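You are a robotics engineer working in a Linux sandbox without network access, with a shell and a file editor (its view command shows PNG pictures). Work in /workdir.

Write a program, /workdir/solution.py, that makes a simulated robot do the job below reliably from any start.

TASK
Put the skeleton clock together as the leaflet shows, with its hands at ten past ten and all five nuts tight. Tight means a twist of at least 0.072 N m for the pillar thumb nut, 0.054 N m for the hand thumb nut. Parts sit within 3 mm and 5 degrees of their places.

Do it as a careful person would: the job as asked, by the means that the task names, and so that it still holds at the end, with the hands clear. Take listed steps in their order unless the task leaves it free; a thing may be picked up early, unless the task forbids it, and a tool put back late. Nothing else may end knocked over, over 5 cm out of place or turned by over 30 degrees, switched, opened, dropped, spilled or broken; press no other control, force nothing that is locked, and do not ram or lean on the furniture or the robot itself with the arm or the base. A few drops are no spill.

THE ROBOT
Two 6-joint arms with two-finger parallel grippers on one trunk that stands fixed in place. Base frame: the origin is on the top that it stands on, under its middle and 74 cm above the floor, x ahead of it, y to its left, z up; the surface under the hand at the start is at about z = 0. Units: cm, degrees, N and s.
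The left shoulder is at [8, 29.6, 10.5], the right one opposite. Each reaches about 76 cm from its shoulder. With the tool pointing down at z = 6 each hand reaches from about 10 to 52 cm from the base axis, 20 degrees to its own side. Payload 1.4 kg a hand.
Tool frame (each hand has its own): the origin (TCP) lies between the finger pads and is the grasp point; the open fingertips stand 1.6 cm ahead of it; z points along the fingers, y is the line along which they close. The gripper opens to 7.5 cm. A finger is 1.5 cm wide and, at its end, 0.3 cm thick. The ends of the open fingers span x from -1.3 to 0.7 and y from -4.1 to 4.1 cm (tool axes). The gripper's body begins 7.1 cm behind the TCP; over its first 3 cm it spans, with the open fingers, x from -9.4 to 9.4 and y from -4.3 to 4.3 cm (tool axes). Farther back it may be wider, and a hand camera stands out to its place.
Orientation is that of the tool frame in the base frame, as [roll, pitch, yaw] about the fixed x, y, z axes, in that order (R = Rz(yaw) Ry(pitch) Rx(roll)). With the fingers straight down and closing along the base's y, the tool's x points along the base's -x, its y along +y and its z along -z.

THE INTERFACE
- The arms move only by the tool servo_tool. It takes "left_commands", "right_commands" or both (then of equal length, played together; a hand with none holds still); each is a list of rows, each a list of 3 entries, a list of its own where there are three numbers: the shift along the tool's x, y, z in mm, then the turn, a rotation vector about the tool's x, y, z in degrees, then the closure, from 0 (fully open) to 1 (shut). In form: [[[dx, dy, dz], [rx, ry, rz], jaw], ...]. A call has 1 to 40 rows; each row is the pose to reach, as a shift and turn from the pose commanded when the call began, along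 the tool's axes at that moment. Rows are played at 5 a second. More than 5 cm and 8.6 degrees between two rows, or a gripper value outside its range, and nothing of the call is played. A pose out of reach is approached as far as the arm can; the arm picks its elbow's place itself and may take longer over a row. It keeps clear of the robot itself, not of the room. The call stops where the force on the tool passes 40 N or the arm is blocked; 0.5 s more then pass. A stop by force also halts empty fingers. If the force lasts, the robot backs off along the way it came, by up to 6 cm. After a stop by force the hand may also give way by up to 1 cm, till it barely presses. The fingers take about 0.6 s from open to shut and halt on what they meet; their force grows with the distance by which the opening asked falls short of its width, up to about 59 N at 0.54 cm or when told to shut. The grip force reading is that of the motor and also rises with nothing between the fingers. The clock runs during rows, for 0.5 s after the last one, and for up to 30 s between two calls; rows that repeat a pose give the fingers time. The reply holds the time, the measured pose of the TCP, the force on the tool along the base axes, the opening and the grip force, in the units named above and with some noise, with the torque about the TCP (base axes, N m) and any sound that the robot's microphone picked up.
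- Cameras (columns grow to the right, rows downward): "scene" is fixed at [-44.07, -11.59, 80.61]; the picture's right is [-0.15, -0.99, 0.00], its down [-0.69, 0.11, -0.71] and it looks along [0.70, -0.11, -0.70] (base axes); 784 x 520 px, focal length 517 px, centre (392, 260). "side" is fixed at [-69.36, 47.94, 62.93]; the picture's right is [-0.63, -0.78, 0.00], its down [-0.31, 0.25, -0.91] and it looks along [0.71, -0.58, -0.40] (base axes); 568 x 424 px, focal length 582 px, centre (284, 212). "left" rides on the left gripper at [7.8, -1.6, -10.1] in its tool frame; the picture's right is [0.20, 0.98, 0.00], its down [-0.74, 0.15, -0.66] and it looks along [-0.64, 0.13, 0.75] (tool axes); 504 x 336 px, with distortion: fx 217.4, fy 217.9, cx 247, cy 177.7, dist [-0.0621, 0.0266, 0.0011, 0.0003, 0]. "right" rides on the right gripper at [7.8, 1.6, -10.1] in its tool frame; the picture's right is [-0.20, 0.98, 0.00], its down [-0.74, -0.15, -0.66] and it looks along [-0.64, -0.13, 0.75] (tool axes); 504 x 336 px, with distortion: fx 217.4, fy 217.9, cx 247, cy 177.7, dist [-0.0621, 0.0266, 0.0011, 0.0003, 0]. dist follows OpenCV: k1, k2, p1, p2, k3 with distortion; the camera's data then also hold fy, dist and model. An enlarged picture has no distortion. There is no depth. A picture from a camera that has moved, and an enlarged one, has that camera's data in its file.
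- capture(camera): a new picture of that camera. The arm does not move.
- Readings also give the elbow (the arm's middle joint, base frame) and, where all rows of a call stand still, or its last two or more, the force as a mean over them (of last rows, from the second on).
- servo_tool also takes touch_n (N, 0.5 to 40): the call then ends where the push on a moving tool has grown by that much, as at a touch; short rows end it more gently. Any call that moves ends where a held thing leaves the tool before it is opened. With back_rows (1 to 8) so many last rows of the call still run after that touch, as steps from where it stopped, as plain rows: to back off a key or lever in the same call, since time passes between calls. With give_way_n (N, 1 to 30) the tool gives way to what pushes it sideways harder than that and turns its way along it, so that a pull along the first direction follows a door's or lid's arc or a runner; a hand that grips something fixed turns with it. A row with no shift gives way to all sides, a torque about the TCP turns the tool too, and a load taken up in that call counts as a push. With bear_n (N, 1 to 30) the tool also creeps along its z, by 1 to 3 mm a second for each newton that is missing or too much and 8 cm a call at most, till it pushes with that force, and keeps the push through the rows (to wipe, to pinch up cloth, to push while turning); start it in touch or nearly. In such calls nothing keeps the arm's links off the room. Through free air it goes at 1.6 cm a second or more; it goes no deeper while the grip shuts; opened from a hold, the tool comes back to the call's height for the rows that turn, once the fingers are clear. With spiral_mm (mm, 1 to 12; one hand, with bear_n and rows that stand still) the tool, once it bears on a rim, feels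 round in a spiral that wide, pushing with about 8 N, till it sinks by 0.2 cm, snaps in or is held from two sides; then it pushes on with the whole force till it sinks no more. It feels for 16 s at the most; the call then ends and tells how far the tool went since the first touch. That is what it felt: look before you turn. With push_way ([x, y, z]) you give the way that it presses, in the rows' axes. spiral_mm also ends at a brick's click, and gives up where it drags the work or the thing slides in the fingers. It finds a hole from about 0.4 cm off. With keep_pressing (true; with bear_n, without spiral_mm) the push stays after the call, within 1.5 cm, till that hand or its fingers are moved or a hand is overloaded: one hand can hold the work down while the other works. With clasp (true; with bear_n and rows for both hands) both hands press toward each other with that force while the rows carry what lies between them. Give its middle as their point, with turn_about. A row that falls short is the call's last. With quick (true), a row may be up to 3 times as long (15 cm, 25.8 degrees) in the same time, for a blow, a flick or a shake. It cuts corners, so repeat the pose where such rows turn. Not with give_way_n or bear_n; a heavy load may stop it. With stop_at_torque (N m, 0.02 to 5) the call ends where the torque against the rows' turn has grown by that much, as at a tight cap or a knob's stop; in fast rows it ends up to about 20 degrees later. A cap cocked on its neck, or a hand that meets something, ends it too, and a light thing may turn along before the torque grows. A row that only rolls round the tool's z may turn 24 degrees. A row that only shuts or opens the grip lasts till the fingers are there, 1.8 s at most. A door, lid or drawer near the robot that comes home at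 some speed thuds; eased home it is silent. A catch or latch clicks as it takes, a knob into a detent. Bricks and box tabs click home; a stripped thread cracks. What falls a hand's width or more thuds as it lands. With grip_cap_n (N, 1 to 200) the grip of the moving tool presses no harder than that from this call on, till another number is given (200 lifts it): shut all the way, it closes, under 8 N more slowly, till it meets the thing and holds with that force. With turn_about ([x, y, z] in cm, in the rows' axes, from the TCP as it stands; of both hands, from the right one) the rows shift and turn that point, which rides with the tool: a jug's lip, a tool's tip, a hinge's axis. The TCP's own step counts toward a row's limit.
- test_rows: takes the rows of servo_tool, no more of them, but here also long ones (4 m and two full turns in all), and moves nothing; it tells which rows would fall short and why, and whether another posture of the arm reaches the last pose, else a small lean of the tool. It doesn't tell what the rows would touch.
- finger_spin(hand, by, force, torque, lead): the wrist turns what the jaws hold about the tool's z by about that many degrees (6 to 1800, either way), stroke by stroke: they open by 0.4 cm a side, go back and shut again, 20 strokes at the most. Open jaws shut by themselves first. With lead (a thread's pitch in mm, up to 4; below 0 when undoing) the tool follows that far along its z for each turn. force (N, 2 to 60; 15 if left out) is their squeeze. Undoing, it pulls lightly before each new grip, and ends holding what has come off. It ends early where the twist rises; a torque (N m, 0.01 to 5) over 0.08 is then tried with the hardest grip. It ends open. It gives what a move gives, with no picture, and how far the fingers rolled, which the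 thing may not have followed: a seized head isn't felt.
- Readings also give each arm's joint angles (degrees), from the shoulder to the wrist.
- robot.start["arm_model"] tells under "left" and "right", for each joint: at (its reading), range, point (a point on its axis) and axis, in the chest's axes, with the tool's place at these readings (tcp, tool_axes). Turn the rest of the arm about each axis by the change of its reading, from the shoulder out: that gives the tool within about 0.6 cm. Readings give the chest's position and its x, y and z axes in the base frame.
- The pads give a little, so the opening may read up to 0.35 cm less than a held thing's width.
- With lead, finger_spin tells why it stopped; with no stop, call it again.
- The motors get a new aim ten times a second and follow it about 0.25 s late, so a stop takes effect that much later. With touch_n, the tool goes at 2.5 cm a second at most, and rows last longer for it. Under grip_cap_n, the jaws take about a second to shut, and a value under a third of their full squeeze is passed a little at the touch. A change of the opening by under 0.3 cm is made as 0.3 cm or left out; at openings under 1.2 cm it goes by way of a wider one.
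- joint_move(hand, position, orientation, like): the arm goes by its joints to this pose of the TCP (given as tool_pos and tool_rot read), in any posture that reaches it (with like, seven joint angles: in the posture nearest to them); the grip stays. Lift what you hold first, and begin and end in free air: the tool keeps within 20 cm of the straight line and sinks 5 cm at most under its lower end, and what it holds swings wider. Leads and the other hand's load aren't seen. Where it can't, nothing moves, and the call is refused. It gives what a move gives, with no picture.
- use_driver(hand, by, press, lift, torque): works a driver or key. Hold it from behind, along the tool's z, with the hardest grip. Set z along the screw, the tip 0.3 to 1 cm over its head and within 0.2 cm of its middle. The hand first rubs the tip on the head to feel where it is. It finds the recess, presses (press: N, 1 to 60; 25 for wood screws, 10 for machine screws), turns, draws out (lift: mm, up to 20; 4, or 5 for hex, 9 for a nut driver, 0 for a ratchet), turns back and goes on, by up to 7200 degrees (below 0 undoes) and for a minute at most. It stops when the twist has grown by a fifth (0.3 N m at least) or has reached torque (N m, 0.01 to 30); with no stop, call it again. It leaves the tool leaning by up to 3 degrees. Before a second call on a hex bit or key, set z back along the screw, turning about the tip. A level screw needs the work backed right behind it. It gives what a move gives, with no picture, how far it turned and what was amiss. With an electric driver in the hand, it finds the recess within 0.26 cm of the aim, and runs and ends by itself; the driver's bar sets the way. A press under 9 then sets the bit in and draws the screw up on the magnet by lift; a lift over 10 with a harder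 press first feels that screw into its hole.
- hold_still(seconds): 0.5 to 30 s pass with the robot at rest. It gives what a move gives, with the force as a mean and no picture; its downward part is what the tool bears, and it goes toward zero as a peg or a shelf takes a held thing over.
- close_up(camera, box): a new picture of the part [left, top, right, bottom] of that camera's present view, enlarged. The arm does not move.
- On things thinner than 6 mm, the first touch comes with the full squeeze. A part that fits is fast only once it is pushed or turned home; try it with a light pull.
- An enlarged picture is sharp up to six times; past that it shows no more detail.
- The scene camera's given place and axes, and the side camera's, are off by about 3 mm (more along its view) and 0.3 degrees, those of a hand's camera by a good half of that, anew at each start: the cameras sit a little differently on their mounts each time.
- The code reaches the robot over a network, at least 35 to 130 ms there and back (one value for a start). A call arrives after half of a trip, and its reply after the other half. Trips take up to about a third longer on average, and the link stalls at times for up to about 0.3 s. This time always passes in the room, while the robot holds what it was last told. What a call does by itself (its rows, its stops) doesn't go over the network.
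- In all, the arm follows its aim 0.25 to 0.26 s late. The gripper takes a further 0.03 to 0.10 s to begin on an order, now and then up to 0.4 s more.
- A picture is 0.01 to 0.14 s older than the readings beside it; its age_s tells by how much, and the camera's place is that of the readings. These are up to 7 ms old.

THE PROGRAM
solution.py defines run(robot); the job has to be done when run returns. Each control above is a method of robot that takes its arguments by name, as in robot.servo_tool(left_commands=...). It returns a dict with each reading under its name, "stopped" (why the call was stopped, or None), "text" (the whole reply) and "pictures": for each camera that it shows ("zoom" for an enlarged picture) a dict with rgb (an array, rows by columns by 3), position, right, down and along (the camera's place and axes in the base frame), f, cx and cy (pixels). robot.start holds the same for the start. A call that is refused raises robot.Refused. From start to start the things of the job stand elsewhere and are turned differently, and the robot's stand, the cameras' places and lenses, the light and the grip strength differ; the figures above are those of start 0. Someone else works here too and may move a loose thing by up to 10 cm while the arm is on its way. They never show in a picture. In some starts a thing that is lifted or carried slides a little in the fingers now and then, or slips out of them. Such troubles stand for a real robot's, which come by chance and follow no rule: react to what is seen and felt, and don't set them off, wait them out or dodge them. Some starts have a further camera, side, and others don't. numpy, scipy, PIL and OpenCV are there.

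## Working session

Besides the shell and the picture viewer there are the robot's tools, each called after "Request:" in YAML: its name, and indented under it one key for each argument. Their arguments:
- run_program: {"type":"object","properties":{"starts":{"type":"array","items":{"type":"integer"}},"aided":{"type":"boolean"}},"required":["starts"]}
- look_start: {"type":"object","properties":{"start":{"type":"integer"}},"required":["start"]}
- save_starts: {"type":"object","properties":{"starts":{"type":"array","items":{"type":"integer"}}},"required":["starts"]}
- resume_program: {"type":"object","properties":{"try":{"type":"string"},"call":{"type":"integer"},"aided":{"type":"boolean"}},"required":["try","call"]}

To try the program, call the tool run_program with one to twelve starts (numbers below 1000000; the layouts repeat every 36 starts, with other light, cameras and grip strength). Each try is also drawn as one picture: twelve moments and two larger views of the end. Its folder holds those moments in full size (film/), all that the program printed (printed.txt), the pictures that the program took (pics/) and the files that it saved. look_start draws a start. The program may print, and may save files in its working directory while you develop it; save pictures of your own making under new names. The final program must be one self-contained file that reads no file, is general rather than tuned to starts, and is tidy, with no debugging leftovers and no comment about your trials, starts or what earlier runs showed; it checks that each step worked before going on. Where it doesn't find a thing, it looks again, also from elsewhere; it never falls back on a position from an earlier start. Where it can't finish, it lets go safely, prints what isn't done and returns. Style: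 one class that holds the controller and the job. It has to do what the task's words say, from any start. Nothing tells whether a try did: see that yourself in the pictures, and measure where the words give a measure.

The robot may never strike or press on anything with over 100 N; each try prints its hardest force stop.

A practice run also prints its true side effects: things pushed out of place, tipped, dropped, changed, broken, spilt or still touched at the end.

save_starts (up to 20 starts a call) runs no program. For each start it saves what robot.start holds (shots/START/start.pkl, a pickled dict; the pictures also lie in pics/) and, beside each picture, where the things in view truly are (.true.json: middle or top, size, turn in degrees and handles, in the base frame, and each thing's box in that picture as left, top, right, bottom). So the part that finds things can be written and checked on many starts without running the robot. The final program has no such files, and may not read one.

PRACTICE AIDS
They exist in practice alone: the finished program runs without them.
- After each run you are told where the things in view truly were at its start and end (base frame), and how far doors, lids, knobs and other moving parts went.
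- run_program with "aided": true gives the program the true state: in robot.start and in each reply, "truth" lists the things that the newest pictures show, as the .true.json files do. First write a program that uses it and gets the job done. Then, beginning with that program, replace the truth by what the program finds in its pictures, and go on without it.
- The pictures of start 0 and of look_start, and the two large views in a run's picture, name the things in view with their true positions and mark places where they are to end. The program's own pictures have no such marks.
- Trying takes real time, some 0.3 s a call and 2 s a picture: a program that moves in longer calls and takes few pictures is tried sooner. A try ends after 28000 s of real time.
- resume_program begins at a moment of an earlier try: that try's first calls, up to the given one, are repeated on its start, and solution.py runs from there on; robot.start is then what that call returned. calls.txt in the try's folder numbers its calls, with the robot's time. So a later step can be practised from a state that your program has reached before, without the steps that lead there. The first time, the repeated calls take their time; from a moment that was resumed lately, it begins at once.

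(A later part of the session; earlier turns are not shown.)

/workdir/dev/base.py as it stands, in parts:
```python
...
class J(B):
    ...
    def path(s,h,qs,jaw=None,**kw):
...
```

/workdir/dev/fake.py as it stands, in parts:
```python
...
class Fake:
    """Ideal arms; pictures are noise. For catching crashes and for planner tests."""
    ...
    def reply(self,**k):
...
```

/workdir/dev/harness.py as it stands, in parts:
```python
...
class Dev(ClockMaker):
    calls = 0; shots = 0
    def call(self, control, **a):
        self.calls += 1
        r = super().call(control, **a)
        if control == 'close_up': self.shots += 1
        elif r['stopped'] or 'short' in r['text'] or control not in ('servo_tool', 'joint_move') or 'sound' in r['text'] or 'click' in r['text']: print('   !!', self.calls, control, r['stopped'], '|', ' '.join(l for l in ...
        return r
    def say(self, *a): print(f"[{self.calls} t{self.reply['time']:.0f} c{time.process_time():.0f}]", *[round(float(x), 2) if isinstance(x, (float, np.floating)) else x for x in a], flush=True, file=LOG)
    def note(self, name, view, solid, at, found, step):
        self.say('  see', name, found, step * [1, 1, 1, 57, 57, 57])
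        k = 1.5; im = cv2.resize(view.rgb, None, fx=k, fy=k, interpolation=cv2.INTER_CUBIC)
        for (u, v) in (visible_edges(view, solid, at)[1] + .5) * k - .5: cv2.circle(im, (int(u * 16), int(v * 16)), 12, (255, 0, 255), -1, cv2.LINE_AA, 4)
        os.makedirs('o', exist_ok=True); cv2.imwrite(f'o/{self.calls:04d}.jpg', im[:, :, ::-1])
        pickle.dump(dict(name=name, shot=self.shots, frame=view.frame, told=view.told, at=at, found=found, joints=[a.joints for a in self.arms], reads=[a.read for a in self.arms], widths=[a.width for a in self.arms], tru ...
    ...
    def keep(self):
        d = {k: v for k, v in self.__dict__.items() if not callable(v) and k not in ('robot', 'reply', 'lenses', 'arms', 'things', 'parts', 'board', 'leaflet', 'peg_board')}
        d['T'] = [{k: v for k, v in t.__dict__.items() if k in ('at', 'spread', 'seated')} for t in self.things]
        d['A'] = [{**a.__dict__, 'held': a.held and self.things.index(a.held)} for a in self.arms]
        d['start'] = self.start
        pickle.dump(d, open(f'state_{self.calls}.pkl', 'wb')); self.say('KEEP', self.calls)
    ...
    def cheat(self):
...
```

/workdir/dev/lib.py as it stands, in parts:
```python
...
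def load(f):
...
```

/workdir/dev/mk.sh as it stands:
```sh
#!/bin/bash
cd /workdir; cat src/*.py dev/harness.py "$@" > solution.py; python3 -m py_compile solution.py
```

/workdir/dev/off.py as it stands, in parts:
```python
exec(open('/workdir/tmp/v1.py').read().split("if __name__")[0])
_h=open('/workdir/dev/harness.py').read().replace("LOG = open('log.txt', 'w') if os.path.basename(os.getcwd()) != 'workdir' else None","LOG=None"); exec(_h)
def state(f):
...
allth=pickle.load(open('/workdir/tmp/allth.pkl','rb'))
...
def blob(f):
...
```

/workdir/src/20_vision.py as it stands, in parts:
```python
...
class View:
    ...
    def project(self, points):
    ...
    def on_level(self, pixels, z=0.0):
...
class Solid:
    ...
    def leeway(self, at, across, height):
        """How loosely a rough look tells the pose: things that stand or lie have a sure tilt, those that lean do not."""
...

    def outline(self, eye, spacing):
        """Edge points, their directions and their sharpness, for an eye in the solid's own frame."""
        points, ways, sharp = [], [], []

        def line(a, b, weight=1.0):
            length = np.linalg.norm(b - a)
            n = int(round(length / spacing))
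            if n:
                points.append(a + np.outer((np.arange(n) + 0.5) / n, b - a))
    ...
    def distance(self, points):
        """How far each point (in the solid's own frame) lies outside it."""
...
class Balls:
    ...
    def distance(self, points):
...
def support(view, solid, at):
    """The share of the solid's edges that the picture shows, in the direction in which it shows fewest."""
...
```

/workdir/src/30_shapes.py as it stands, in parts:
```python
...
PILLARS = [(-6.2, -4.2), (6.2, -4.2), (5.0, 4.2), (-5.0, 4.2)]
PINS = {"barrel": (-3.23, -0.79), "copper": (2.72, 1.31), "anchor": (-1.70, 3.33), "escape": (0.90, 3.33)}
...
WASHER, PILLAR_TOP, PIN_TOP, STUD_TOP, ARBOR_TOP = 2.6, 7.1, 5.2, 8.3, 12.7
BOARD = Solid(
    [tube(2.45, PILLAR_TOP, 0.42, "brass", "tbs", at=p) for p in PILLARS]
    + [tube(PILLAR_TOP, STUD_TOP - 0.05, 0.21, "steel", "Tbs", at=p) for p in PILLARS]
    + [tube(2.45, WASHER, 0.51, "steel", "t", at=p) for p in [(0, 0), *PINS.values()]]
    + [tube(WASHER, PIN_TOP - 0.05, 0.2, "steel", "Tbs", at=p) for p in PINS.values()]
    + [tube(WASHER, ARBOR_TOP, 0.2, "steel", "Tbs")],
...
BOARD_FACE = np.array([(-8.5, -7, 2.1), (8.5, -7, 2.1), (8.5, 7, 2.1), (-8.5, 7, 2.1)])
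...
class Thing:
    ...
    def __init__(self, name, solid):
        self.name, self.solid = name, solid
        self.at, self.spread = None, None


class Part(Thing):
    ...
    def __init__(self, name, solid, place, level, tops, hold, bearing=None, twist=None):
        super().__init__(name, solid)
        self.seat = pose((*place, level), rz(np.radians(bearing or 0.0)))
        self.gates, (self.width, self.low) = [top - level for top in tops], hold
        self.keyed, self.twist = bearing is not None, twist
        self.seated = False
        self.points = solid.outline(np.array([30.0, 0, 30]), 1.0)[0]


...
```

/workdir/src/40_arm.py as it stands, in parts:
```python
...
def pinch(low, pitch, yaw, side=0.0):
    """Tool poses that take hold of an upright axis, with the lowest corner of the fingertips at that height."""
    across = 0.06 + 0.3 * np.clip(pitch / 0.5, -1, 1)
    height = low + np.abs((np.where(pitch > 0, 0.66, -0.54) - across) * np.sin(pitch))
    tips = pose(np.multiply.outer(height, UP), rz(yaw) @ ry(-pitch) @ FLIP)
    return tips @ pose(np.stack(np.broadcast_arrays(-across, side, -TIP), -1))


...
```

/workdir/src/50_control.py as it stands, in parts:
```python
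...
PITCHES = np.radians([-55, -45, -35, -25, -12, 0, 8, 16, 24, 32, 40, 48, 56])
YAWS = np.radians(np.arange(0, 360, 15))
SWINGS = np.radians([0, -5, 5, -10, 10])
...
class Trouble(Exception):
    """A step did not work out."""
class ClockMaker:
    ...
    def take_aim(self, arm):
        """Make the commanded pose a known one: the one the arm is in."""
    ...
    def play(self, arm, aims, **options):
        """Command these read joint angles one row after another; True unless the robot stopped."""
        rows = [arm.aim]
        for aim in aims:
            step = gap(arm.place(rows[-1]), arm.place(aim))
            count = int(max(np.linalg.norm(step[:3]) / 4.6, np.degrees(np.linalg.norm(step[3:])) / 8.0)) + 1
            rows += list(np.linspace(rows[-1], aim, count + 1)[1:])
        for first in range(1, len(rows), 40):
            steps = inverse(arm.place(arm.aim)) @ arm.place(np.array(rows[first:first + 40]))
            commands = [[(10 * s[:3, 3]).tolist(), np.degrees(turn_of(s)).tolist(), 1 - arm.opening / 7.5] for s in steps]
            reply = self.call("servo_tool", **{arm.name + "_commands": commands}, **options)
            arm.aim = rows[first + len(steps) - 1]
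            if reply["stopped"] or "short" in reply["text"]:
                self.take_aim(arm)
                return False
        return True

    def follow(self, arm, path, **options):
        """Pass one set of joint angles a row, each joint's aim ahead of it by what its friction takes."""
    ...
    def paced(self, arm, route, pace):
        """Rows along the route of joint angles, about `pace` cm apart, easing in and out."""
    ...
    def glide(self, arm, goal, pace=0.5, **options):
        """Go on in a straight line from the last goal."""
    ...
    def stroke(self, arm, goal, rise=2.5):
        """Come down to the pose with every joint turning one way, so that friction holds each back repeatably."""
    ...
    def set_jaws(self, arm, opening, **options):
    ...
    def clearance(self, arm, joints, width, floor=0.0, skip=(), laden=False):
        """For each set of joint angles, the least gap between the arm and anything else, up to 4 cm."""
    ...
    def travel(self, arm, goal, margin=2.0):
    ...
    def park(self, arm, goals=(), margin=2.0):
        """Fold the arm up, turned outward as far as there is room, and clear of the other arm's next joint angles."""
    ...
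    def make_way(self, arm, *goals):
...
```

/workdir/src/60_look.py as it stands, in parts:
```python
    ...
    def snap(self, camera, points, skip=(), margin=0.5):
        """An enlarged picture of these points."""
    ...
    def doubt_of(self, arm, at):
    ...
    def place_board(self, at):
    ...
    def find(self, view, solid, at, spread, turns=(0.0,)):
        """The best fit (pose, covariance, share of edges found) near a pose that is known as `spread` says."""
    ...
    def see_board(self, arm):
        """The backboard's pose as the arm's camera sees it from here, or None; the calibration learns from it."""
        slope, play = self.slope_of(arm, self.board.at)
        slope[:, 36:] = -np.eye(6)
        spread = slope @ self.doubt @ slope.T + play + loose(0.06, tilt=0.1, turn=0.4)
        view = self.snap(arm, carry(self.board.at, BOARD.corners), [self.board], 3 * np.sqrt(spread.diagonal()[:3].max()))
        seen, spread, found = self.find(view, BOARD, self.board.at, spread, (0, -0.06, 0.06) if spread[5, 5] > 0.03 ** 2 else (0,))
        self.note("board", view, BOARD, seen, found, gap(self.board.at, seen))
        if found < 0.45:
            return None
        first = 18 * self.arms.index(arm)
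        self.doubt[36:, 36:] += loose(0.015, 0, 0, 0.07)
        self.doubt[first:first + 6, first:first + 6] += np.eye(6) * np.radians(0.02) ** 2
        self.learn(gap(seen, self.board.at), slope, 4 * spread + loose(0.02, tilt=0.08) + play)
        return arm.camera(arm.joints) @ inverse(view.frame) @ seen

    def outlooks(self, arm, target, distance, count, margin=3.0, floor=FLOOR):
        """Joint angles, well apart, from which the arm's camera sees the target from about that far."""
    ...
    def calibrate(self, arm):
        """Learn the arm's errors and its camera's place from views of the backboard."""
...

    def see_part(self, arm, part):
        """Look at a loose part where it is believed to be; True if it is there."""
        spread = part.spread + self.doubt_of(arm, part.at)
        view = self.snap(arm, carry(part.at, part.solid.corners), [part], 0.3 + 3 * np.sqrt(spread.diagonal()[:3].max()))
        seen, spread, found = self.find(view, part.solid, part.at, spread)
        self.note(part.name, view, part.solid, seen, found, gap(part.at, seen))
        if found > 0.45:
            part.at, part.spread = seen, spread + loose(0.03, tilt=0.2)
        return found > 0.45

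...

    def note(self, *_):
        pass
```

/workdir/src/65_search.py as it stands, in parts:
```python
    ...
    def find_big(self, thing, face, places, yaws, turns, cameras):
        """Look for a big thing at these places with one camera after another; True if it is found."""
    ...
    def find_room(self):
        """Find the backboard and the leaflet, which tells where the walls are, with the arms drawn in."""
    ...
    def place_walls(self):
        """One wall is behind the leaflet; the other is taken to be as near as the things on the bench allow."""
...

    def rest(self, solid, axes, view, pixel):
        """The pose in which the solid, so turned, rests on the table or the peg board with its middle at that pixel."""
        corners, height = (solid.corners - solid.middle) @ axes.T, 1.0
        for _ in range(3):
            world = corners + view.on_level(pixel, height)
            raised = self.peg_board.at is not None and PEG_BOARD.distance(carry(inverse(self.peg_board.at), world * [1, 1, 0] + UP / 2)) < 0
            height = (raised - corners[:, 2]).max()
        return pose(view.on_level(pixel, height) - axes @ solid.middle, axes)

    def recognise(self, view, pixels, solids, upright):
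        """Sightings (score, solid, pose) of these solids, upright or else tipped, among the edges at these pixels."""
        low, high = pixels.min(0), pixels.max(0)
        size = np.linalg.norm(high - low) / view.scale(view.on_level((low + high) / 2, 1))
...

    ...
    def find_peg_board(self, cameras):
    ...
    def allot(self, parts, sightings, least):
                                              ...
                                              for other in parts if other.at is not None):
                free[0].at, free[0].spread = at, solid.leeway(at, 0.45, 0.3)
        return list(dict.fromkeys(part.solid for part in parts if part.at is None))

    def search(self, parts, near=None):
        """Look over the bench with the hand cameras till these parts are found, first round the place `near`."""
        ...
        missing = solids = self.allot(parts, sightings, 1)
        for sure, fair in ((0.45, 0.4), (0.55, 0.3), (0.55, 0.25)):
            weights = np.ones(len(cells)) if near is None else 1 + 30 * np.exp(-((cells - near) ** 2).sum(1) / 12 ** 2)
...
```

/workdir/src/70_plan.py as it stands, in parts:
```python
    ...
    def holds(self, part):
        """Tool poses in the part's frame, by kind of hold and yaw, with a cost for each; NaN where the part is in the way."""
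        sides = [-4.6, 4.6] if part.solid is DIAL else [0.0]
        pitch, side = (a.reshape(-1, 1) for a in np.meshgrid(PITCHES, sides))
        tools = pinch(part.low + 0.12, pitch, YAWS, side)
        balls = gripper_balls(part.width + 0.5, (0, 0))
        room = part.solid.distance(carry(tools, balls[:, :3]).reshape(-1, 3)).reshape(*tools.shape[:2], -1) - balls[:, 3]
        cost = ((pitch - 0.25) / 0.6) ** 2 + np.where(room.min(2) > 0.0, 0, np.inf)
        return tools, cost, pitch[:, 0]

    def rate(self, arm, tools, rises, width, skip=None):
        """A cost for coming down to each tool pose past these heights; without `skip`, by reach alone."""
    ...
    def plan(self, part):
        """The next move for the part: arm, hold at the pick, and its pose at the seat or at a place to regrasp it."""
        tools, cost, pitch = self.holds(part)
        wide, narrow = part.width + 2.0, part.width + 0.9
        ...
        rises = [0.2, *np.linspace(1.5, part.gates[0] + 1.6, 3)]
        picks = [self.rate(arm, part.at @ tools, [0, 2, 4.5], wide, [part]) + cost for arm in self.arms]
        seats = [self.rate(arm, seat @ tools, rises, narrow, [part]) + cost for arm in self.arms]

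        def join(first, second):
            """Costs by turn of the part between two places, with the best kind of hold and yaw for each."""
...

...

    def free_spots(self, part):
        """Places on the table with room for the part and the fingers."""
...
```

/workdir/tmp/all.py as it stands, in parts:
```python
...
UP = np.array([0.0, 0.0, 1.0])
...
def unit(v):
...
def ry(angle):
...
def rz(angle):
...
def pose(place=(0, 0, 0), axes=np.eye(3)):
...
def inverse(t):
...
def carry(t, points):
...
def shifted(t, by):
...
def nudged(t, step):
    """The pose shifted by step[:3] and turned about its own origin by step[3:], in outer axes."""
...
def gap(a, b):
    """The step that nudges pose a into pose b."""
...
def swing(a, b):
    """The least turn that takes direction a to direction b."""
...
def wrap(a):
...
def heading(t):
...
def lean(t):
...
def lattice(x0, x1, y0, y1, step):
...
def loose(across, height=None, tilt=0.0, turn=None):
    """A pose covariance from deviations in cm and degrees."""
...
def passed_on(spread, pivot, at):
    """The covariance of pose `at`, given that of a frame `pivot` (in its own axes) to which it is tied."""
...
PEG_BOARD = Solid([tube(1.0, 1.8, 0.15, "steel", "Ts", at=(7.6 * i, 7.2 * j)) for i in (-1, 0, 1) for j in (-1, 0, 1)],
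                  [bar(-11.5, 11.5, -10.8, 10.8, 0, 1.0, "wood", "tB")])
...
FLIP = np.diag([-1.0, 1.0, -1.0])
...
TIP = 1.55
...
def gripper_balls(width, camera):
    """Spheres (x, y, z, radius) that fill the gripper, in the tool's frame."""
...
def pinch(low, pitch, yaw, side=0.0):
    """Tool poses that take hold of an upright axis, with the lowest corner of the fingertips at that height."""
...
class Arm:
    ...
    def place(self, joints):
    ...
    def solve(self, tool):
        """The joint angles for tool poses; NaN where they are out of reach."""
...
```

```bash
cd /workdir; sed -i 's/((0.45, 0.4), (0.55, 0.3)/((0.45, 0.34), (0.55, 0.3)/' src/65_search.py
python3 - <<'E'
s=open('src/60_look.py').read()
a=s.index("    def see_part(self"); b=s.index("    def note(")
s=s[:a]+'''    def watch_board(self, arm):
        """As see_board, but looking ever wider if the backboard has been moved."""
        for slack in (0, 0.7, 4.0):
            self.doubt[36:, 36:] += loose(slack, 0, 0, 6 * slack)
            seen = self.see_board(arm)
            if seen is not None:
                return seen
        self.board.sure = False
        raise Trouble("the backboard is not where it was")

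    def see_part(self, arm, part, afresh=False):
        """Look at a loose part where it is believed to be; `afresh` also asks whether it leans or lies."""
        solid, spread = part.solid, part.spread + self.doubt_of(arm, part.at)
        view = self.snap(arm, carry(part.at, solid.corners), [part], 0.3 + 3 * np.sqrt(spread.diagonal()[:3].max()))
        seen, known, found = self.find(view, solid, part.at, spread, SWINGS if spread[5, 5] > 0.08 ** 2 else (0,))
        score = support(view, solid, seen)
        if afresh and score < 0.5:
            for other, _, at in self.recognise(view, view.project(carry(part.at, part.points)), [solid], False):
                if other > max(score, 0.3):
                    score, seen, known = other, at, solid.leeway(at, 0.3, 0.3) / 4
        self.note(part.name, view, solid, seen, (found, score), gap(part.at, seen))
        if score < 0.22 and found < 0.5:
            self.lose(part, "is not where it was")
        part.at, part.spread = solid.squared(seen), known + loose(0.03, tilt=0.2)

    def see_held(self, arm, slack=0.1):
        """Look how the held part sits in the fingers, more widely if it seems to have slid."""
        part, fits = arm.held, []
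        view = self.snap(arm, carry(part.at, part.solid.corners), [part], 0.8)
        for slid, tipped in ((slack, 0.3 * slack), (0.3, 0.12)):
            spread = np.diag([slid, 0.03, slid, 0.012, tipped, 0.2 * slid * part.keyed + 1e-3]) ** 2
            seen, _, found = self.find(view, part.solid, part.at, passed_on(spread, arm.tool @ pose((0, 0, 1)), part.at))
            fits.append((found - 0.04 * len(fits), seen))
            if found > part.likeness - 0.06:
                break
        found, seen = max(fits, key=lambda f: f[0])
        self.note("held", view, part.solid, seen, (found, len(fits)), gap(part.at, seen))
        if found < 0.3:
            raise Trouble(f"the {part.name} is not in the fingers as it should be")
        part.at, part.likeness, arm.grasp = seen, found, inverse(arm.tool) @ seen

    def see_seated(self, arm, part, board, height=0.0):
        """How far the part on its pin is from its seat, in the board's axes."""
        seat = board @ part.seat
        view = self.snap(arm, carry(seat, part.solid.corners), [part], 0.8)
        spread = loose(0.03, 0.16, 0.5, 6 * part.keyed)
        seen, _, found = self.find(view, part.solid, shifted(seat, UP * height), spread, SWINGS if part.keyed else (0,))
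        self.note("seated", view, part.solid, seen, (found, support(view, part.solid, seen)), gap(seat, seen))
        return gap(part.seat, inverse(board) @ seen) if found > 0.3 else None

    def lose(self, part, why):
        """Forget where the part is, but for the place round which to search."""
        part.near, part.at, part.seated = part.at[:3, 3] * [1, 1, 0], None, False
        raise Trouble(f"the {part.name} {why}")

'''+s[b:]
s=s.replace('''self.find(view, BOARD, self.board.at, spread, (0, -0.06, 0.06) if spread[5, 5] > 0.03 ** 2 else (0,))''','''self.find(view, BOARD, self.board.at, spread, 0.07 * np.arange(-turns, turns + 1))''')
s=s.replace('''        view = self.snap(arm, carry(self.board.at, BOARD.corners), [self.board], 3 * np.sqrt(spread.diagonal()[:3].max()))
''','''        view = self.snap(arm, carry(self.board.at, BOARD.corners), [self.board], 3 * np.sqrt(spread.diagonal()[:3].max()))
        turns = int(33 * np.sqrt(spread[5, 5]))
''')
open('src/60_look.py','w').write(s)

s=open('src/20_vision.py').read()
s=s.replace('''    def outline(self, eye, spacing):''','''    def squared(self, at):
        """The same pose; a round solid that is tipped gets its y axis level."""
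        if not self.turned or lean(at) < 6:
            return at
        return pose(at[:3, 3], rz(np.arctan2(at[1, 2], at[0, 2])) @ ry(np.radians(lean(at))))

    def outline(self, eye, spacing):''')
open('src/20_vision.py','w').write(s)

s=open('src/30_shapes.py').read()
s=s.replace('''        self.seated = False
''','''        self.seated, self.near, self.likeness = False, None, 1.0
''')
s=s.replace('''        self.at, self.spread = None, None
''','''        self.at, self.spread, self.sure = None, None, True
''')
open('src/30_shapes.py','w').write(s)

s=open('src/65_search.py').read()
s=s.replace("free[0].at, free[0].spread = at, solid.leeway","free[0].at, free[0].spread = solid.squared(at), solid.leeway")
open('src/65_search.py','w').write(s)

s=open('src/50_control.py').read()
s=s.replace('''            if reply["stopped"] or "short" in reply["text"]:
                self.take_aim(arm)
                return False
        return True
''','''            halted = reply["stopped"] or "short" in reply["text"]
            if halted:
                self.take_aim(arm)
            if arm.held and arm.width < arm.held.width - 0.55:
                part, arm.held = arm.held, None
                self.lose(part, "slipped out of the fingers")
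            if halted:
                return False
        return True
''')
open('src/50_control.py','w').write(s)

s=open('src/70_plan.py').read()
s=s.replace('''        balls = gripper_balls(part.width + 0.5, (0, 0))
        room = part.solid.distance(carry(tools, balls[:, :3]).reshape(-1, 3)).reshape(*tools.shape[:2], -1) - balls[:, 3]
        cost = ((pitch - 0.25) / 0.6) ** 2 + np.where(room.min(2) > 0.0, 0, np.inf)
        return tools, cost, pitch[:, 0]
''','''        return tools, ((pitch - 0.25) / 0.6) ** 2 + self.fouls(part, tools, part.width + 0.5)

    def fouls(self, part, tools, width):
        """Infinity for each tool pose, in the part's frame, at which the gripper would meet the part."""
        balls = gripper_balls(width, (0, 0))
        room = part.solid.distance(carry(tools, balls[:, :3]).reshape(-1, 3)).reshape(*tools.shape[:2], -1) - balls[:, 3]
        return np.where(room.min(2) > 0.0, 0, np.inf)
''')
s=s.replace("tools, cost, pitch = self.holds(part)","tools, cost = self.holds(part)")
s=s.replace('''        picks = [self.rate(arm, part.at @ tools, [0, 2, 4.5], wide, [part]) + cost for arm in self.arms]
''','''        above = sum(self.fouls(part, shifted(tools, rise * part.at[2, :3]), wide - 0.5) for rise in (0.6, 1.5))
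        picks = [self.rate(arm, part.at @ tools, [0, 2, 4.5], wide, [part]) + cost + above for arm in self.arms]
''')
s=s.replace("with a cost for each; NaN where the part is in the way.","with a cost for each.")
open('src/70_plan.py','w').write(s)
E
cat > src/80_job.py <<'E'

    # ------------------------------------------------------------ handling a part

    def over(self, arm, tool, rise):
        """Joint angles for the tool pose, raised by as much of that height as the arm can reach."""
        joints = self.line(arm, tool, shifted(tool, UP * rise))[-1]
        if arm.slack(joints) <= -1.0:
            raise Trouble("out of reach")
        return joints

    def lift(self, arm, least):
        """Go straight up by at least that much, and till the fingers and their load are clear of the pins."""
        low = carry(arm.tool @ arm.grasp, arm.held.solid.corners) if arm.held else carry(arm.tool, [(0, 0, TIP)])
        pins = carry(self.board.at, [(0, 0, ARBOR_TOP), *((*place, STUD_TOP) for place in [*PILLARS, *PINS.values()])])
        beneath = cdist(pins[:, :2], low[:, :2]).min(1) < 2.5
        self.glide(arm, shifted(arm.goal, UP * (pins[beneath, 2] + 1 - low[:, 2].min()).max(initial=least)), 0.8)

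    def pick(self, arm, part, hold):
        """Take the part; False, with the part untouched, if it lies otherwise than the hold was chosen for."""
        planned, arm.opening = part.at, part.width + 2.0
        self.travel(arm, self.over(arm, part.at @ hold, 6))
        self.see_part(arm, part, afresh=True)
        change = gap(planned, part.at)
        if np.linalg.norm(change[:3]) > 1.5 or np.linalg.norm(change[3:]) > 0.14:
            return False
        for rise in (1.0, 0, 0, 0, 0):
            self.stroke(arm, shifted(part.at @ hold, UP * rise), 2.5 - rise / 2)
            self.see_part(arm, part)
            miss = gap(arm.tool, part.at @ hold)[:3]
            self.say("pick miss", miss)
            if rise == 0 and np.hypot(*miss[:2]) < 0.15 and abs(miss[2]) < 0.1:
                break
        grasp, meant = inverse(arm.tool) @ part.at, inverse(hold)
        self.set_jaws(arm, 0.0, grip_cap_n=35)
        self.say("width", arm.width, self.reply[arm.name + "_finger_force"])
        if not -0.45 < arm.width - part.width < 0.3:
            self.set_jaws(arm, part.width + 2.0)
            self.lose(part, "was not caught by the fingers")
        grasp[:3, :3] = swing(grasp[:3, 2], unit(grasp[:3, 2] * [1, 0, 1])) @ grasp[:3, :3]
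        grasp[1, 3] = meant[1, 3]
        arm.held, arm.grasp, part.seated, part.likeness = part, grasp, False, 0.6
        self.lift(arm, 4)
        self.see_held(arm)
        return True

    def let_go(self, arm, rise):
        part, arm.held = arm.held, None
        part.spread = loose(0.15, 0.1, 1.0, 2.0 * part.keyed)
        self.set_jaws(arm, part.width + 0.9)
        self.lift(arm, rise)

    def set_down(self, arm, at):
        """Stand the held part on the table."""
        part = arm.held
        self.travel(arm, self.over(arm, at @ inverse(arm.grasp), 4))
        self.see_held(arm)
        self.stroke(arm, shifted(at, UP * 0.8) @ inverse(arm.grasp))
        self.stroke(arm, shifted(at, UP * -0.5) @ inverse(arm.grasp))
        self.say("set down", part.at[:3, 3] - at[:3, 3])
        self.let_go(arm, 5)
        self.see_part(arm, part, afresh=True)

    def circle(self, arm, reach):
        """Take the held part once round the last goal, so that it finds the pin on whose tip it rests."""
        pivot, angles = arm.goal @ arm.grasp, np.linspace(0, 2 * np.pi, 13) + self.random.uniform(0, 2 * np.pi)
        steps = [reach * np.array([np.cos(a), np.sin(a), 0, 0, 0, 0.12 * arm.held.keyed * np.sin(2 * a)]) for a in angles]
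        route = arm.solve(np.array([nudged(pivot, step) for step in [steps[0] / 2, *steps, steps[0] / 2, np.zeros(6)]]) @ inverse(arm.grasp))
        if arm.slack(route).min() > -1.0:
            self.follow(arm, route)

    def thread(self, arm, turn):
        """Put the held part over its pin and bring it down to its seat; `turn` is its pose there on the board."""
        part, board = arm.held, self.board.at

        def tool(height):
            return board @ shifted(turn, UP * height) @ inverse(arm.grasp)

        def look():
            nonlocal board
            board = self.watch_board(arm)
            self.see_held(arm, 0.05)
            off = gap(turn, inverse(board) @ part.at)
            self.say("off", off * [1, 1, 1, 57, 57, 57], self.reply[arm.name + "_ft_force"])
            return off

        def sinks(aim, below, pace):
            for reach in (0, 0.1, 0.18, 0.26):
                self.glide(arm, tool(aim), pace)
                if reach:
                    self.circle(arm, reach)
                if look()[2] < below:
                    return True
            return False

        first = part.gates[0]
        self.travel(arm, self.over(arm, tool(first), 3))
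        look()
        for attempt in range(7):
            self.stroke(arm, tool(first + 0.35))
            if np.hypot(*look()[:2]) < 0.1 + 0.03 * attempt and sinks(first - 0.6, first - (0.18 if part.twist else 0.28), 0.3):
                break
        else:
            raise Trouble(f"the {part.name} does not go onto its pin")
        for gate in part.gates[1:]:
            self.glide(arm, tool(gate + 0.3), 0.5)
            look()
            if not sinks(gate - 0.6, gate - 0.28, 0.3):
                raise Trouble(f"the {part.name} does not go onto its pin")
        if not part.twist and not sinks(-0.15, 0.2, 0.5):
            raise Trouble(f"the {part.name} does not go down to its seat")

    def put_on(self, arm, at):
        """Fit the held part, let it go and see that it is in its place."""
        part = arm.held
        self.thread(arm, inverse(self.board.at) @ at)
        self.let_go(arm, max(part.gates[0] - part.low + 1.5, 3))
        height = part.gates[0] - 0.3 if part.twist else 0.0
        off = self.see_seated(arm, part, self.watch_board(arm), height)
        self.say("RESULT", part.name, None if off is None else off * [1, 1, 1, 57, 57, 57])
        if off is None:
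            self.lose(part, "did not stay in its place")
        part.at = self.board.at @ nudged(part.seat, off * [0, 0, 1, 0, 0, part.keyed])
        part.seated = off[2] < height + 0.25 and abs(off[5]) * part.keyed < np.radians(3.5)

    # ------------------------------------------------------------ nuts

    def sweep(self, nut):
        """The arm, the tool's pitch and the widest range of yaws with which to turn the nut."""
        yaws, seat, options = np.radians(np.arange(0, 720, 5)), self.board.at @ nut.seat, []
        for arm in self.arms:
            for pitch in np.radians([0, 6, 12, 20, 30]):
                joints = arm.solve(seat @ pinch(0.3, pitch, yaws))
                free = (arm.slack(joints) > 2.5) & (arm.slack(arm.solve(seat @ pinch(1.3, pitch, yaws))) > 0)
                if free.any():
                    free[free] = self.clearance(arm, joints[free], nut.width + 1.4, skip=[nut, *self.arms]) > 0.1
                runs = np.flatnonzero(np.diff([0, *free, 0])).reshape(-1, 2)
                for start, end in runs:
                    busy = np.linalg.norm(arm.tool[:3, 3] - seat[:3, 3]) < 10
                    options.append((yaws[end - 1] - yaws[start] - 3 * pitch + busy, arm, pitch, yaws[end - 1], yaws[start]))
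        if not options or max(o[3] - o[4] for o in options) < 0.6:
            raise Trouble(f"no room to turn the {nut.name}")
        return max((o for o in options if o[3] - o[4] >= 0.6), key=lambda o: o[0])[1:]

    def screw(self, nut):
        """Run the nut down stroke by stroke till the twist rises, then prove it with a slow stroke to twice what is due."""
        arm, pitch, first, last = self.sweep(nut)
        board, middle = self.board.at, (first + last) / 2
        self.say("span", arm.name, np.degrees([pitch, first, last]))

        def tool(yaw):
            return board @ nut.seat @ pinch(0.3, pitch, yaw)

        def roll(start, end, pace, **options):
            route = arm.solve(tool(np.linspace(start, end, 24)[1:]))
            if arm.slack(route).min() <= -1.0:
                raise Trouble(f"no room to turn the {nut.name}")
            arm.mark = arm.read
            return self.follow(arm, self.paced(arm, [arm.joints, *route], pace), **options)

        self.make_way(arm, *arm.solve(tool(np.linspace(first, last, 5))))
        arm.opening = nut.width + 1.4
        self.travel(arm, self.over(arm, tool(middle), 3), 1.0)
        board = self.watch_board(arm)
        self.stroke(arm, tool(middle), 2.0)
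        yaw, stops, height = middle, 0, (inverse(board @ nut.seat) @ nut.at)[2, 3]
        for _ in range(int(np.radians(4500) / (first - last))):
            if not roll(yaw, first, 3.8):
                raise Trouble("the arm was stopped beside the nut")
            board = self.watch_board(arm)
            off = self.see_seated(arm, nut, board, height)
            if off is None:
                self.lose(nut, "did not stay on its stud")
            height, nut.at = off[2], shifted(self.board.at @ nut.seat, UP * off[2])
            if stops >= 2 and height < 0.2:
                nut.tight = True
                return self.lift(arm, 3)
            self.set_jaws(arm, 0.0, grip_cap_n=30)
            gripped = -0.45 < arm.width - nut.width < 0.3
            end, pace, torque = (max(last, first - 1.0), 1.0, 2.0) if stops else (last, 3.0, 1.3)
            stops = stops + 1 if gripped and not roll(first, end, pace, stop_at_torque=torque * nut.twist) else 0
            yaw = middle + wrap(heading(inverse(board @ nut.seat) @ arm.tool @ pose(axes=FLIP)) - middle)
            self.say("stroke", height, stops, np.degrees(first - yaw), np.degrees(arm.read - arm.aim)[5], self.reply[arm.name + "_moment"], self.reply[arm.name + "_ft_force"], arm.width, gap(tool(yaw), arm.tool)[:3] @ arm.tool[:3, :3])
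            self.set_jaws(arm, nut.width + 1.4)
            if stops > 4 or not gripped:
                break
        raise Trouble(f"the {nut.name} does not get tight")

    # ------------------------------------------------------------ the job

    def advance(self, part):
        """Do the next thing that the part needs."""
        if not self.board.sure:
            self.find_board_again()
        if part.at is None:
            self.search([part], part.near)
            if part.at is None:
                raise Trouble(f"the {part.name} was not found")
        elif part.seated:
            self.screw(part)
        else:
            arm, hold, at, final = self.plan(part)
            self.say("plan", part.name, arm.name, final, at[:3, 3], lean(hold @ pose(axes=FLIP)), np.degrees(arm.solve(part.at @ hold)), np.degrees(arm.solve(at @ hold)))
            self.make_way(arm, arm.solve(part.at @ hold), arm.solve(at @ hold))
            if self.pick(arm, part, hold):
                (self.put_on if final else self.set_down)(arm, at)

    def find_board_again(self):
        was = self.board.at
        for arm in self.arms:
            self.park(arm)
        for arm in self.arms:
            for joints in self.outlooks(arm, was[:3, 3], 42, 2, floor=14):
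                self.make_way(arm, joints)
                self.travel(arm, joints)
                found = self.find_big(self.board, BOARD_FACE, lattice(-16, 17, -16, 17, 2) + was[:3, 3], YAWS[:12], YAWS, [arm])
                seen, self.board.at = self.board.at, was
                if found:
                    self.place_board(seen)
                    self.doubt[36:, 36:] += loose(0.7, 0, 0, 2)
                    self.board.sure = True
                    return
        raise Trouble("the backboard was not found again")

    def recover(self):
        """Get the fingers out of the work, and stand whatever they hold on the table."""
        for arm in self.arms:
            arm.goal, arm.mark = arm.tool, arm.read
            if not arm.held and arm.width > 0.6:
                self.set_jaws(arm, max(arm.opening, arm.width + 0.9 * (arm.opening < arm.width - 0.3)))
            self.lift(arm, 4 * (arm.tool[2, 3] < 18))
            if arm.held:
                try:
                    self.set_down(arm, self.place_for(arm))
                except Trouble as trouble:
                    self.say("TROUBLE in recover", trouble)
                    if arm.held:
                        self.let_go(arm, 4)

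    def fit_part(self, part):
        why = "no way to fit it was found"
        for _ in range(12):
            try:
                self.advance(part)
            except Trouble as trouble:
                why = trouble
                self.say("TROUBLE", trouble)
                self.recover()
            if part.seated and (part.tight or not part.twist):
                return
        raise Trouble(f"the {part.name} could not be fitted: {why}")

    def survey(self):
        """Find the furniture, learn the arms' errors and find the parts."""
        for arm in self.arms:
            self.take_aim(arm)
        self.find_room()
        self.find_peg_board([name for name in ("scene", "side") if name in self.lenses])
        for arm in self.arms:
            self.park(arm, margin=3.0)
        for arm in self.arms:
            self.calibrate(arm)
            self.park(arm)
        self.search(self.parts)
E
python3 - <<'E'
s=open('/workdir/src/30_shapes.py').read()
s=s.replace("self.seated, self.near, self.likeness = False, None, 1.0","self.seated, self.tight, self.near, self.likeness = False, False, None, 1.0")
open('/workdir/src/30_shapes.py','w').write(s)
s=open('/workdir/src/70_plan.py').read()
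s=s.replace('''    def free_spots(self''','''    def place_for(self, arm):
        """The pose on the table in which the arm can best stand what it holds."""
        part = arm.held
        places = np.array([pose(spot, rz(yaw)) for spot in self.free_spots(part) for yaw in YAWS])
        cost = self.rate(arm, places @ inverse(arm.grasp), [0, 2, 4.5], part.width + 1.0, [part])
        if not np.isfinite(cost.min()):
            raise Trouble(f"no place to stand the {part.name}")
        return places[np.argmin(cost + 0.05 * np.linalg.norm(places[:, :3, 3] - part.at[:3, 3], axis=1))]

    def free_spots(self''')
open('/workdir/src/70_plan.py','w').write(s)
s=open('/workdir/dev/harness.py').read()
s=s.replace("('at', 'spread', 'seated')","('at', 'spread', 'seated', 'tight', 'near', 'sure')")
s=s.replace("self.say('  see', name, found,","self.say('  see', name, np.array(found, float),")
open('/workdir/dev/harness.py','w').write(s)
E
cat > tmp/pl.py <<'E'
exec(open('/workdir/dev/fake.py').read())
os.makedirs('/workdir/tmp/w',exist_ok=True); os.chdir('/workdir/tmp/w')
for s in range(int(sys.argv[1]),36,2):
    st=pickle.load(open(f'/workdir/shots/{s}/start.pkl','rb')); st['truth']=allth[s]; c=Dev(Fake(st)); c.say=lambda *a:None; c.cheat(); c.place_walls()
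    for a in c.arms: a.read=np.radians([np.sign(a.base[1])*60,-22,5,-15,0,0])
    out=[]; t0=time.time()
    for p in c.parts:
        if p.at is None:
            p.at=c.board.at@p.seat; p.seated=True
        else:
            n=0; d=np.hypot(*p.at[:2,3])
            try:
                for n in range(4):
                    arm,hold,at,final=c.plan(p); p.at=at
                    if final: break
                if n: out.append(f'{p.name}:{n}'+('' if final else '!!!'))
            except Trouble as e: out.append(f'[{e} {n} {p.at[:2,3].round()}]')
            p.at=c.board.at@p.seat; p.seated=True
        if p.twist:
            try: a,pi,f,l=c.sweep(p); out.append(f'{a.name[0]}{np.degrees(f-l):.0f}/{np.degrees(pi):.0f}')
            except Trouble as e: out.append(f'[{e}]')
    print(s,round(time.time()-t0),' '.join(out),flush=True)
E
export OMP_NUM_THREADS=1; (timeout 560 python3 tmp/pl.py 0 > tmp/pl0.txt 2>&1 & sleep 2; timeout 560 python3 tmp/pl.py 1 > tmp/pl1.txt 2>&1; wait); sort -n tmp/pl0.txt tmp/pl1.txt
```

```text
0 6 r240/0 r240/0 r235/0 r235/0 hour hand:1 [the minute hand cannot be reached 0 [ 74. -30.]] r240/0
1 7 l245/0 l240/0 l235/0 l240/0 minute hand:1 l240/0
2 6 r250/0 r240/0 l235/0 r240/0 r240/0
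3 6 r245/0 r240/0 r235/0 r240/0 r235/0
4 6 l240/0 r240/0 l235/0 l240/0 l235/0
5 5 l235/0 r240/0 r235/0 r235/0 r240/0
6 5 r235/0 r250/0 r250/0 r240/0 r245/0
7 5 l240/0 l245/0 l110/0 l250/0 hour hand:1 l240/0
8 5 l235/0 l245/0 l250/0 l245/0 hour hand:1 l245/0
9 4 l240/0 l235/0 l235/0 l240/0 l240/0
10 6 r240/0 r245/0 r235/0 r240/0 minute hand:1 r240/0
11 5 l245/0 l235/0 l235/0 l240/0 l235/0
12 6 r240/0 r225/6 l225/6 l235/0 minute hand:1 r135/12
13 5 r230/6 r235/0 r235/0 r230/6 r210/6
14 5 l235/0 r240/0 r235/0 r185/6 r160/6
15 5 r250/0 r240/0 r235/0 r245/0 r240/0
16 6 l235/0 r235/0 r145/20 l230/6 hour hand:1 l135/20
17 6 l240/0 l240/0 l235/0 l240/0 l235/0
18 5 l245/0 l255/0 l245/0 l240/0 l245/0
19 7 l240/0 l240/0 l240/0 l240/0 hour hand:1 minute hand:1 l240/0
20 6 l240/0 l235/0 l235/0 l240/0 l235/0
21 5 l240/0 l240/0 l235/0 l235/0 l235/0
22 5 r240/0 r235/0 r230/0 l235/0 r235/0
23 5 l235/0 l235/0 l250/0 l245/0 minute hand:1 l245/0
24 7 l235/0 l235/0 l245/0 l235/0 dial:1 l240/0
25 5 r240/0 r235/0 r235/0 r240/0 r235/0
26 5 l155/12 l230/0 l230/6 r105/20 minute hand:1 l125/20
27 7 l240/0 l235/0 l235/0 l240/0 l240/0
28 6 r245/0 r240/0 r240/0 r250/0 r240/0
29 7 l240/0 l235/0 r235/0 l235/0 l230/6
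30 5 l240/0 l235/0 l235/0 l235/0 l235/0
31 6 r240/0 r240/0 r240/0 l235/0 r235/0
32 4 r240/0 r230/0 r235/0 r240/0 r240/0
33 6 r240/0 l235/0 l235/0 l240/0 l240/0
34 4 l235/0 r245/0 r240/0 r235/0 r235/0
35 4 l240/0 l235/0 l235/0 l235/0 l235/0
```

```bash
cd /workdir; sed -i 's/PITCHES = .*/PITCHES = np.radians([-65, -55, -45, -35, -25, -12, 0, 8, 16, 24, 32, 39, 45, 55, 65, 75])/' src/50_control.py; sed -i 's/\[0, 2, 4.5\]/[0, 1.5, 3]/g' src/70_plan.py
cat > tmp/pl2.py <<'E'
exec(open('/workdir/dev/fake.py').read())
os.makedirs('/workdir/tmp/w',exist_ok=True); os.chdir('/workdir/tmp/w')
s=0
st=pickle.load(open(f'/workdir/shots/{s}/start.pkl','rb')); st['truth']=allth[s]; c=Dev(Fake(st)); c.say=lambda *a:None; c.cheat(); c.place_walls()
for a in c.arms: a.read=np.radians([np.sign(a.base[1])*60,-22,5,-15,0,0])
p=c.parts[-2]; a=c.arms[1]; print(p.at[:3,3],a.base,np.linalg.norm(p.at[:2,3]-a.base[:2]),np.degrees(heading(p.at)),c.walls@[*p.at[:3,3],1])
tools,cost=c.holds(p)
r=c.rate(a,p.at@tools,[0,1.5,3],3.4); r2=c.rate(a,p.at@tools,[0,1.5,3],3.4,[p])
for i,j in np.argwhere(np.isfinite(r)): print(np.degrees(PITCHES[i]),np.degrees(YAWS[j]),cost[i,j],r[i,j],r2[i,j],np.degrees(a.solve(p.at@tools[i,j])))
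E
python3 tmp/pl2.py
```

```text
[ 74.26 -29.65   0.  ] [  6.   -30.    10.53] 68.25988599285844 -1.0 [15.97 22.85]
55.0 0.0 1.400005973767647 0.3917504938745556 inf [  0.57  61.37 -38.04 -78.32  -1.29  -0.9 ]
55.0 14.999999999999998 1.400005973767647 0.6091258085618186 inf [ -2.63  63.12 -41.7  -75.26  13.56   9.72]
55.0 345.0 1.400005973767647 0.7048116907350775 inf [  3.74  63.91 -43.35 -73.91 -16.06 -11.63]
65.0 0.0 2.1729905325019074 0.0388450776107323 inf [   0.64   55.85  -19.27 -101.57   -1.49   -0.69]
65.0 14.999999999999998 2.1729905325019074 0.13903306919413622 inf [ -3.32  57.13 -22.04 -99.05  15.66   7.51]
65.0 29.999999999999996 2.1729905325019074 0.608841531954258 inf [ -6.83  61.98 -32.57 -89.51  32.04  16.97]
65.0 330.0 2.1729905325019074 0.7912729708267225 inf [  7.95  63.34 -35.5  -86.89 -34.73 -18.86]
65.0 345.0 2.1729905325019074 0.18037978552668274 inf [  4.56  57.68 -23.23 -97.97 -18.56  -9.01]
75.0 0.0 3.115206991117673 0.042779474274439525 inf [   0.7    55.36   -8.26 -122.09   -1.64   -0.44]
75.0 14.999999999999998 3.115206991117673 0.15520284523097355 inf [  -3.93   56.49  -10.8  -119.96   17.3     4.79]
75.0 29.999999999999996 3.115206991117673 0.5285600414300055 inf [  -7.98   60.55  -19.94 -112.07   35.52   11.03]
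75.0 45.0 3.115206991117673 1.5003417132722763 inf [-11.    69.07 -39.03 -94.99  52.3   20.29]
75.0 315.0 3.115206991117673 1.8223184033039028 inf [ 11.99  71.51 -44.46 -90.24 -54.99 -22.49]
75.0 330.0 3.115206991117673 0.6187681967708011 inf [   9.17   61.61  -22.32 -109.97  -38.54  -12.32]
75.0 345.0 3.115206991117673 0.20143456184919806 inf [   5.27   56.97  -11.88 -119.05  -20.51   -5.75]
```

```bash
cd /workdir; sed -i 's/PITCHES = .*/PITCHES = np.radians([-65, -55, -45, -35, -25, -12, 0, 8, 16, 24, 32, 39, 45, 51, 62, 75])/' src/50_control.py
sed -i 's|across = 0.06 + 0.3 \* np.clip(pitch / 0.5, -1, 1)|across = 0.06 + 0.5 * np.clip(pitch / 0.9, -1, 1)|' src/40_arm.py
sed -i 's|tools = pinch(part.low + 0.12, pitch, YAWS, side)|tools = pinch(np.maximum(part.low + 0.12, 0.37 * (pitch > 0.85)), pitch, YAWS, side)|' src/70_plan.py
python3 tmp/pl2.py | head -4
cat > dev/p6.py <<'E'
@guard
def run(robot):
    c=Dev(robot); c.survey(); c.keep()
    for p in c.parts: c.say(p.name,None if p.at is None else (carry(p.at,p.solid.middle),round(lean(p.at)),round(np.degrees(heading(p.at)))))
    print('missing',[p.name for p in c.parts if p.at is None])
    for p in c.parts:
        c.fit_part(p); c.keep()
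    for a in c.arms: c.park(a)
E
cat > tmp/t5.py <<'E'
exec(open('/workdir/dev/fake.py').read())
os.makedirs('/workdir/tmp/w',exist_ok=True); os.chdir('/workdir/tmp/w')
s=int(sys.argv[1])
st=pickle.load(open(f'/workdir/shots/{s}/start.pkl','rb')); st['truth']=allth[s]; c=Dev(Fake(st))
c.find_room(); c.find_peg_board(['scene'])
for a in c.arms: c.park(a,margin=3)
for a in c.arms: c.calibrate(a); c.park(a)
n=[0]; old=c.scan
def scan(*a):
    n[0]+=1
    if n[0]>2: raise KeyError
    return old(*a)
c.scan=scan
try: c.search(c.parts)
except KeyError: pass
c.cheat(); c.place_walls()
def find(view,solid,at,spread,turns=(0,)): return at,spread/4+loose(.01,tilt=.1),.9
c.find=find; c.recognise=lambda *a:[]
for p in c.parts[:7]:
    c.robot.grip=p.width
    if p.twist:
        for k in range(2):
            try: c.advance(p)
            except Trouble as e: print('T',e); c.recover()
    else: c.fit_part(p)
p=c.parts[10]; c.robot.grip=p.width; a,h,at,f=c.plan(p); c.make_way(a); c.pick(a,p,h); c.recover()
try: c.find_board_again()
except Trouble as e: print(e)
E
python3 tmp/t5.py 4 2>&1 | grep -v "see \|stroke\|blob\|found \[" | cut -c1-170 | tail -32
```

```text
[ 74.26 -29.65   0.  ] [  6.   -30.    10.53] 68.25988599285844 -1.0 [15.97 22.85]
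51.0 0.0 1.1381970822407639 0.9688154544680848 2.123978822604473 [  0.54  66.92 -52.07 -65.84  -1.2   -0.97]
62.0 0.0 1.923325815394071 0.04344883873940348 inf [  0.62  56.92 -24.45 -94.46  -1.43  -0.76]
62.0 14.999999999999998 1.923325815394071 0.13872510541906596 inf [ -3.09  58.29 -27.38 -91.83  15.04   8.21]
[1141 t1848 c38] off [ 0.11  0.1   5.65  0.59  0.97 -0.22] [0. 0. 0.]
[1145 t1855 c38] off [ 0.11  0.1   5.65  0.59  0.97 -0.22] [0. 0. 0.]
[1148 t1860 c39] off [ 0.04 -0.04  6.6   0.59  0.97  0.04] [0. 0. 0.]
[1151 t1863 c39] off [ 0.03 -0.03  5.65  0.59  0.97  0.04] [0. 0. 0.]
[1155 t1870 c39] off [ 0.39 -0.08  5.61  0.21  0.36 -0.22] [0. 0. 0.]
[1159 t1877 c39] off [-0.09  0.28  5.56  0.77  0.14 -0.13] [0. 0. 0.]
[1163 t1884 c39] off [-0.2   0.11  5.56  0.27  0.45  0.04] [0. 0. 0.]
[1166 t1889 c39] off [ 0.04 -0.04  6.6   0.59  0.97  0.04] [0. 0. 0.]
[1169 t1892 c39] off [ 0.03 -0.03  5.65  0.59  0.97  0.04] [0. 0. 0.]
[1173 t1899 c39] off [ 0.38 -0.07  5.61  0.58  0.18 -0.77] [0. 0. 0.]
[1177 t1906 c39] off [-0.04  0.38  5.56  0.64  0.27 -1.03] [0. 0. 0.]
[1181 t1913 c39] off [ 0.11  0.1   5.65  0.59  0.97 -0.22] [0. 0. 0.]
[1181 t1913 c39] TROUBLE the front plate does not go onto its pin
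[1188 t1928 c39] set down [-0.    0.   -0.51]
[1191 t1932 c41] TROUBLE the front plate cannot be reached
[1195 t1938 c42] TROUBLE the front plate cannot be reached
[1199 t1943 c43] TROUBLE the front plate cannot be reached
[1203 t1948 c44] TROUBLE the front plate cannot be reached
[1207 t1953 c45] TROUBLE the front plate cannot be reached
[1211 t1957 c46] TROUBLE the front plate cannot be reached
[1215 t1962 c48] TROUBLE the front plate cannot be reached
[1219 t1966 c49] TROUBLE the front plate cannot be reached
[1223 t1970 c50] TROUBLE the front plate cannot be reached
[1227 t1975 c51] TROUBLE the front plate cannot be reached
[1231 t1979 c52] TROUBLE the front plate cannot be reached
Traceback (most recent call last):
  File "/workdir/tmp/t5.py", line 25, in <module>
    else: c.fit_part(p)
          ~~~~~~~~~~^^^
  File "/workdir/tmp/all.py", line 1761, in fit_part
    raise Trouble(f"the {part.name} could not be fitted: {why}")
Trouble: the front plate could not be fitted: the front plate cannot be reached
```

```bash
cd /workdir; python3 - <<'E'
s=open('src/65_search.py').read()
a=s.index("    def rest(self"); b=s.index("    def recognise")
s=s[:a]+'''    def sunk(self, corners):
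        """How far a thing with these corners has to rise to rest on the table or the peg board."""
        peg_board = self.peg_board.at
        raised = peg_board is not None and PEG_BOARD.distance(carry(inverse(peg_board), corners) * [1, 1, 0] + UP / 2) < 0
        return (raised - corners[:, 2]).max()

    def rest(self, solid, axes, view, pixel):
        """The pose in which the solid, so turned, rests with its middle at that pixel."""
        corners, height = (solid.corners - solid.middle) @ axes.T, 1.0
        for _ in range(3):
            height += self.sunk(corners + view.on_level(pixel, height))
        return pose(view.on_level(pixel, height) - axes @ solid.middle, axes)

'''+s[b:]
open('src/65_search.py','w').write(s)
s=open('src/70_plan.py').read()
s=s.replace('''        picks = [self.rate(arm, part.at @ tools,''','''        sunk = self.sunk(carry(part.at, part.solid.corners))
        lying = shifted(part.at, UP * np.clip(sunk, -0.4 * (sunk > -1), 0.8))
        picks = [self.rate(arm, lying @ tools,''')
open('src/70_plan.py','w').write(s)
s=open('tmp/t5.py').read()
s=s.replace("c.find=find;","c.find=find; st0=c.stroke\ndef stroke(a,*k):\n    a.band*=0; a.landing=None; st0(a,*k)\nc.stroke=stroke;")
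open('tmp/t5.py','w').write(s)
E
python3 tmp/t5.py 4 2>&1 | grep -v "see \|stroke\|blob\|found \[\|\] off\|pick miss" | cut -c1-170 | tail -12
```

```text
[195 t312 c24] width 1.2 0
[213 t335 c24] RESULT escape wheel [-0. -0.  0. -0.  0.  0.]
[213 t335 c25] plan front plate right True [22.   1.1  7.1] 16.0 [ 31.76 -15.46  51.45 -51.99  -0.49  -1.7 ] [ 62.99  11.71   8.5  -35.83  -3.55 -12.5 ]
[221 t352 c25] width 1.4 0
[245 t385 c25] RESULT front plate [ 0.  0.  0.  0.  0. -0.]
[245 t385 c27] plan pillar nut 1 left True [17.28  6.91  7.4 ] 16.0 [-42.06  32.94  -4.24 -44.67   1.12   3.9 ] [-63.5   -8.25  28.93 -35.62  -5.8  -20.74]
[253 t403 c27] width 1.6 0
[268 t424 c27] RESULT pillar nut 1 [ 0.   0.   0.6 -0.   0.   0. ]
[268 t424 c27] span left [  0. 500. 260.]
T the pillar nut 1 does not get tight
[408 t814 c30] width 1.2 0
[415 t828 c30] set down [ 0.  -0.  -0.5]
```

```bash
cd /workdir; python3 - <<'E'
s=open('src/80_job.py').read()
s=s.replace('''        why = "no way to fit it was found"
        for _ in range(12):
            try:
                self.advance(part)
            except Trouble as trouble:
                why = trouble
                self.say("TROUBLE", trouble)
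                self.recover()
            if part.seated and (part.tight or not part.twist):
                return
        raise Trouble(f"the {part.name} could not be fitted: {why}")
''','''        troubles = []
        for _ in range(12):
            if part.at is None:
                self.search([part], part.near)
            if part.at is None:
                raise Trouble(f"the {part.name} was not found")
            try:
                self.advance(part)
            except Trouble as trouble:
                troubles.append(str(trouble))
                self.say("TROUBLE", trouble)
                self.recover()
                if troubles.count(troubles[-1]) == 3:
                    raise
            if part.seated and (part.tight or not part.twist):
                return
        raise Trouble(f"the {part.name} does not come to rest in its place")
''')
s=s.replace('''        if part.at is None:
            self.search([part], part.near)
            if part.at is None:
                raise Trouble(f"the {part.name} was not found")
        elif part.seated:
''','''        if part.seated:
''')
open('src/80_job.py','w').write(s)
s=open('dev/harness.py').read()
s=s.replace('''        self.calls += 1
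''','''        self.calls += 1
        if self.reply['time'] > self.limit or os.path.exists('/workdir/STOP'): raise TimeoutError
''').replace("calls = 0; shots = 0","calls = 0; shots = 0; limit = 3000")
open('dev/harness.py','w').write(s)
E
dev/mk.sh dev/p6.py
```

```text
(no output)
```

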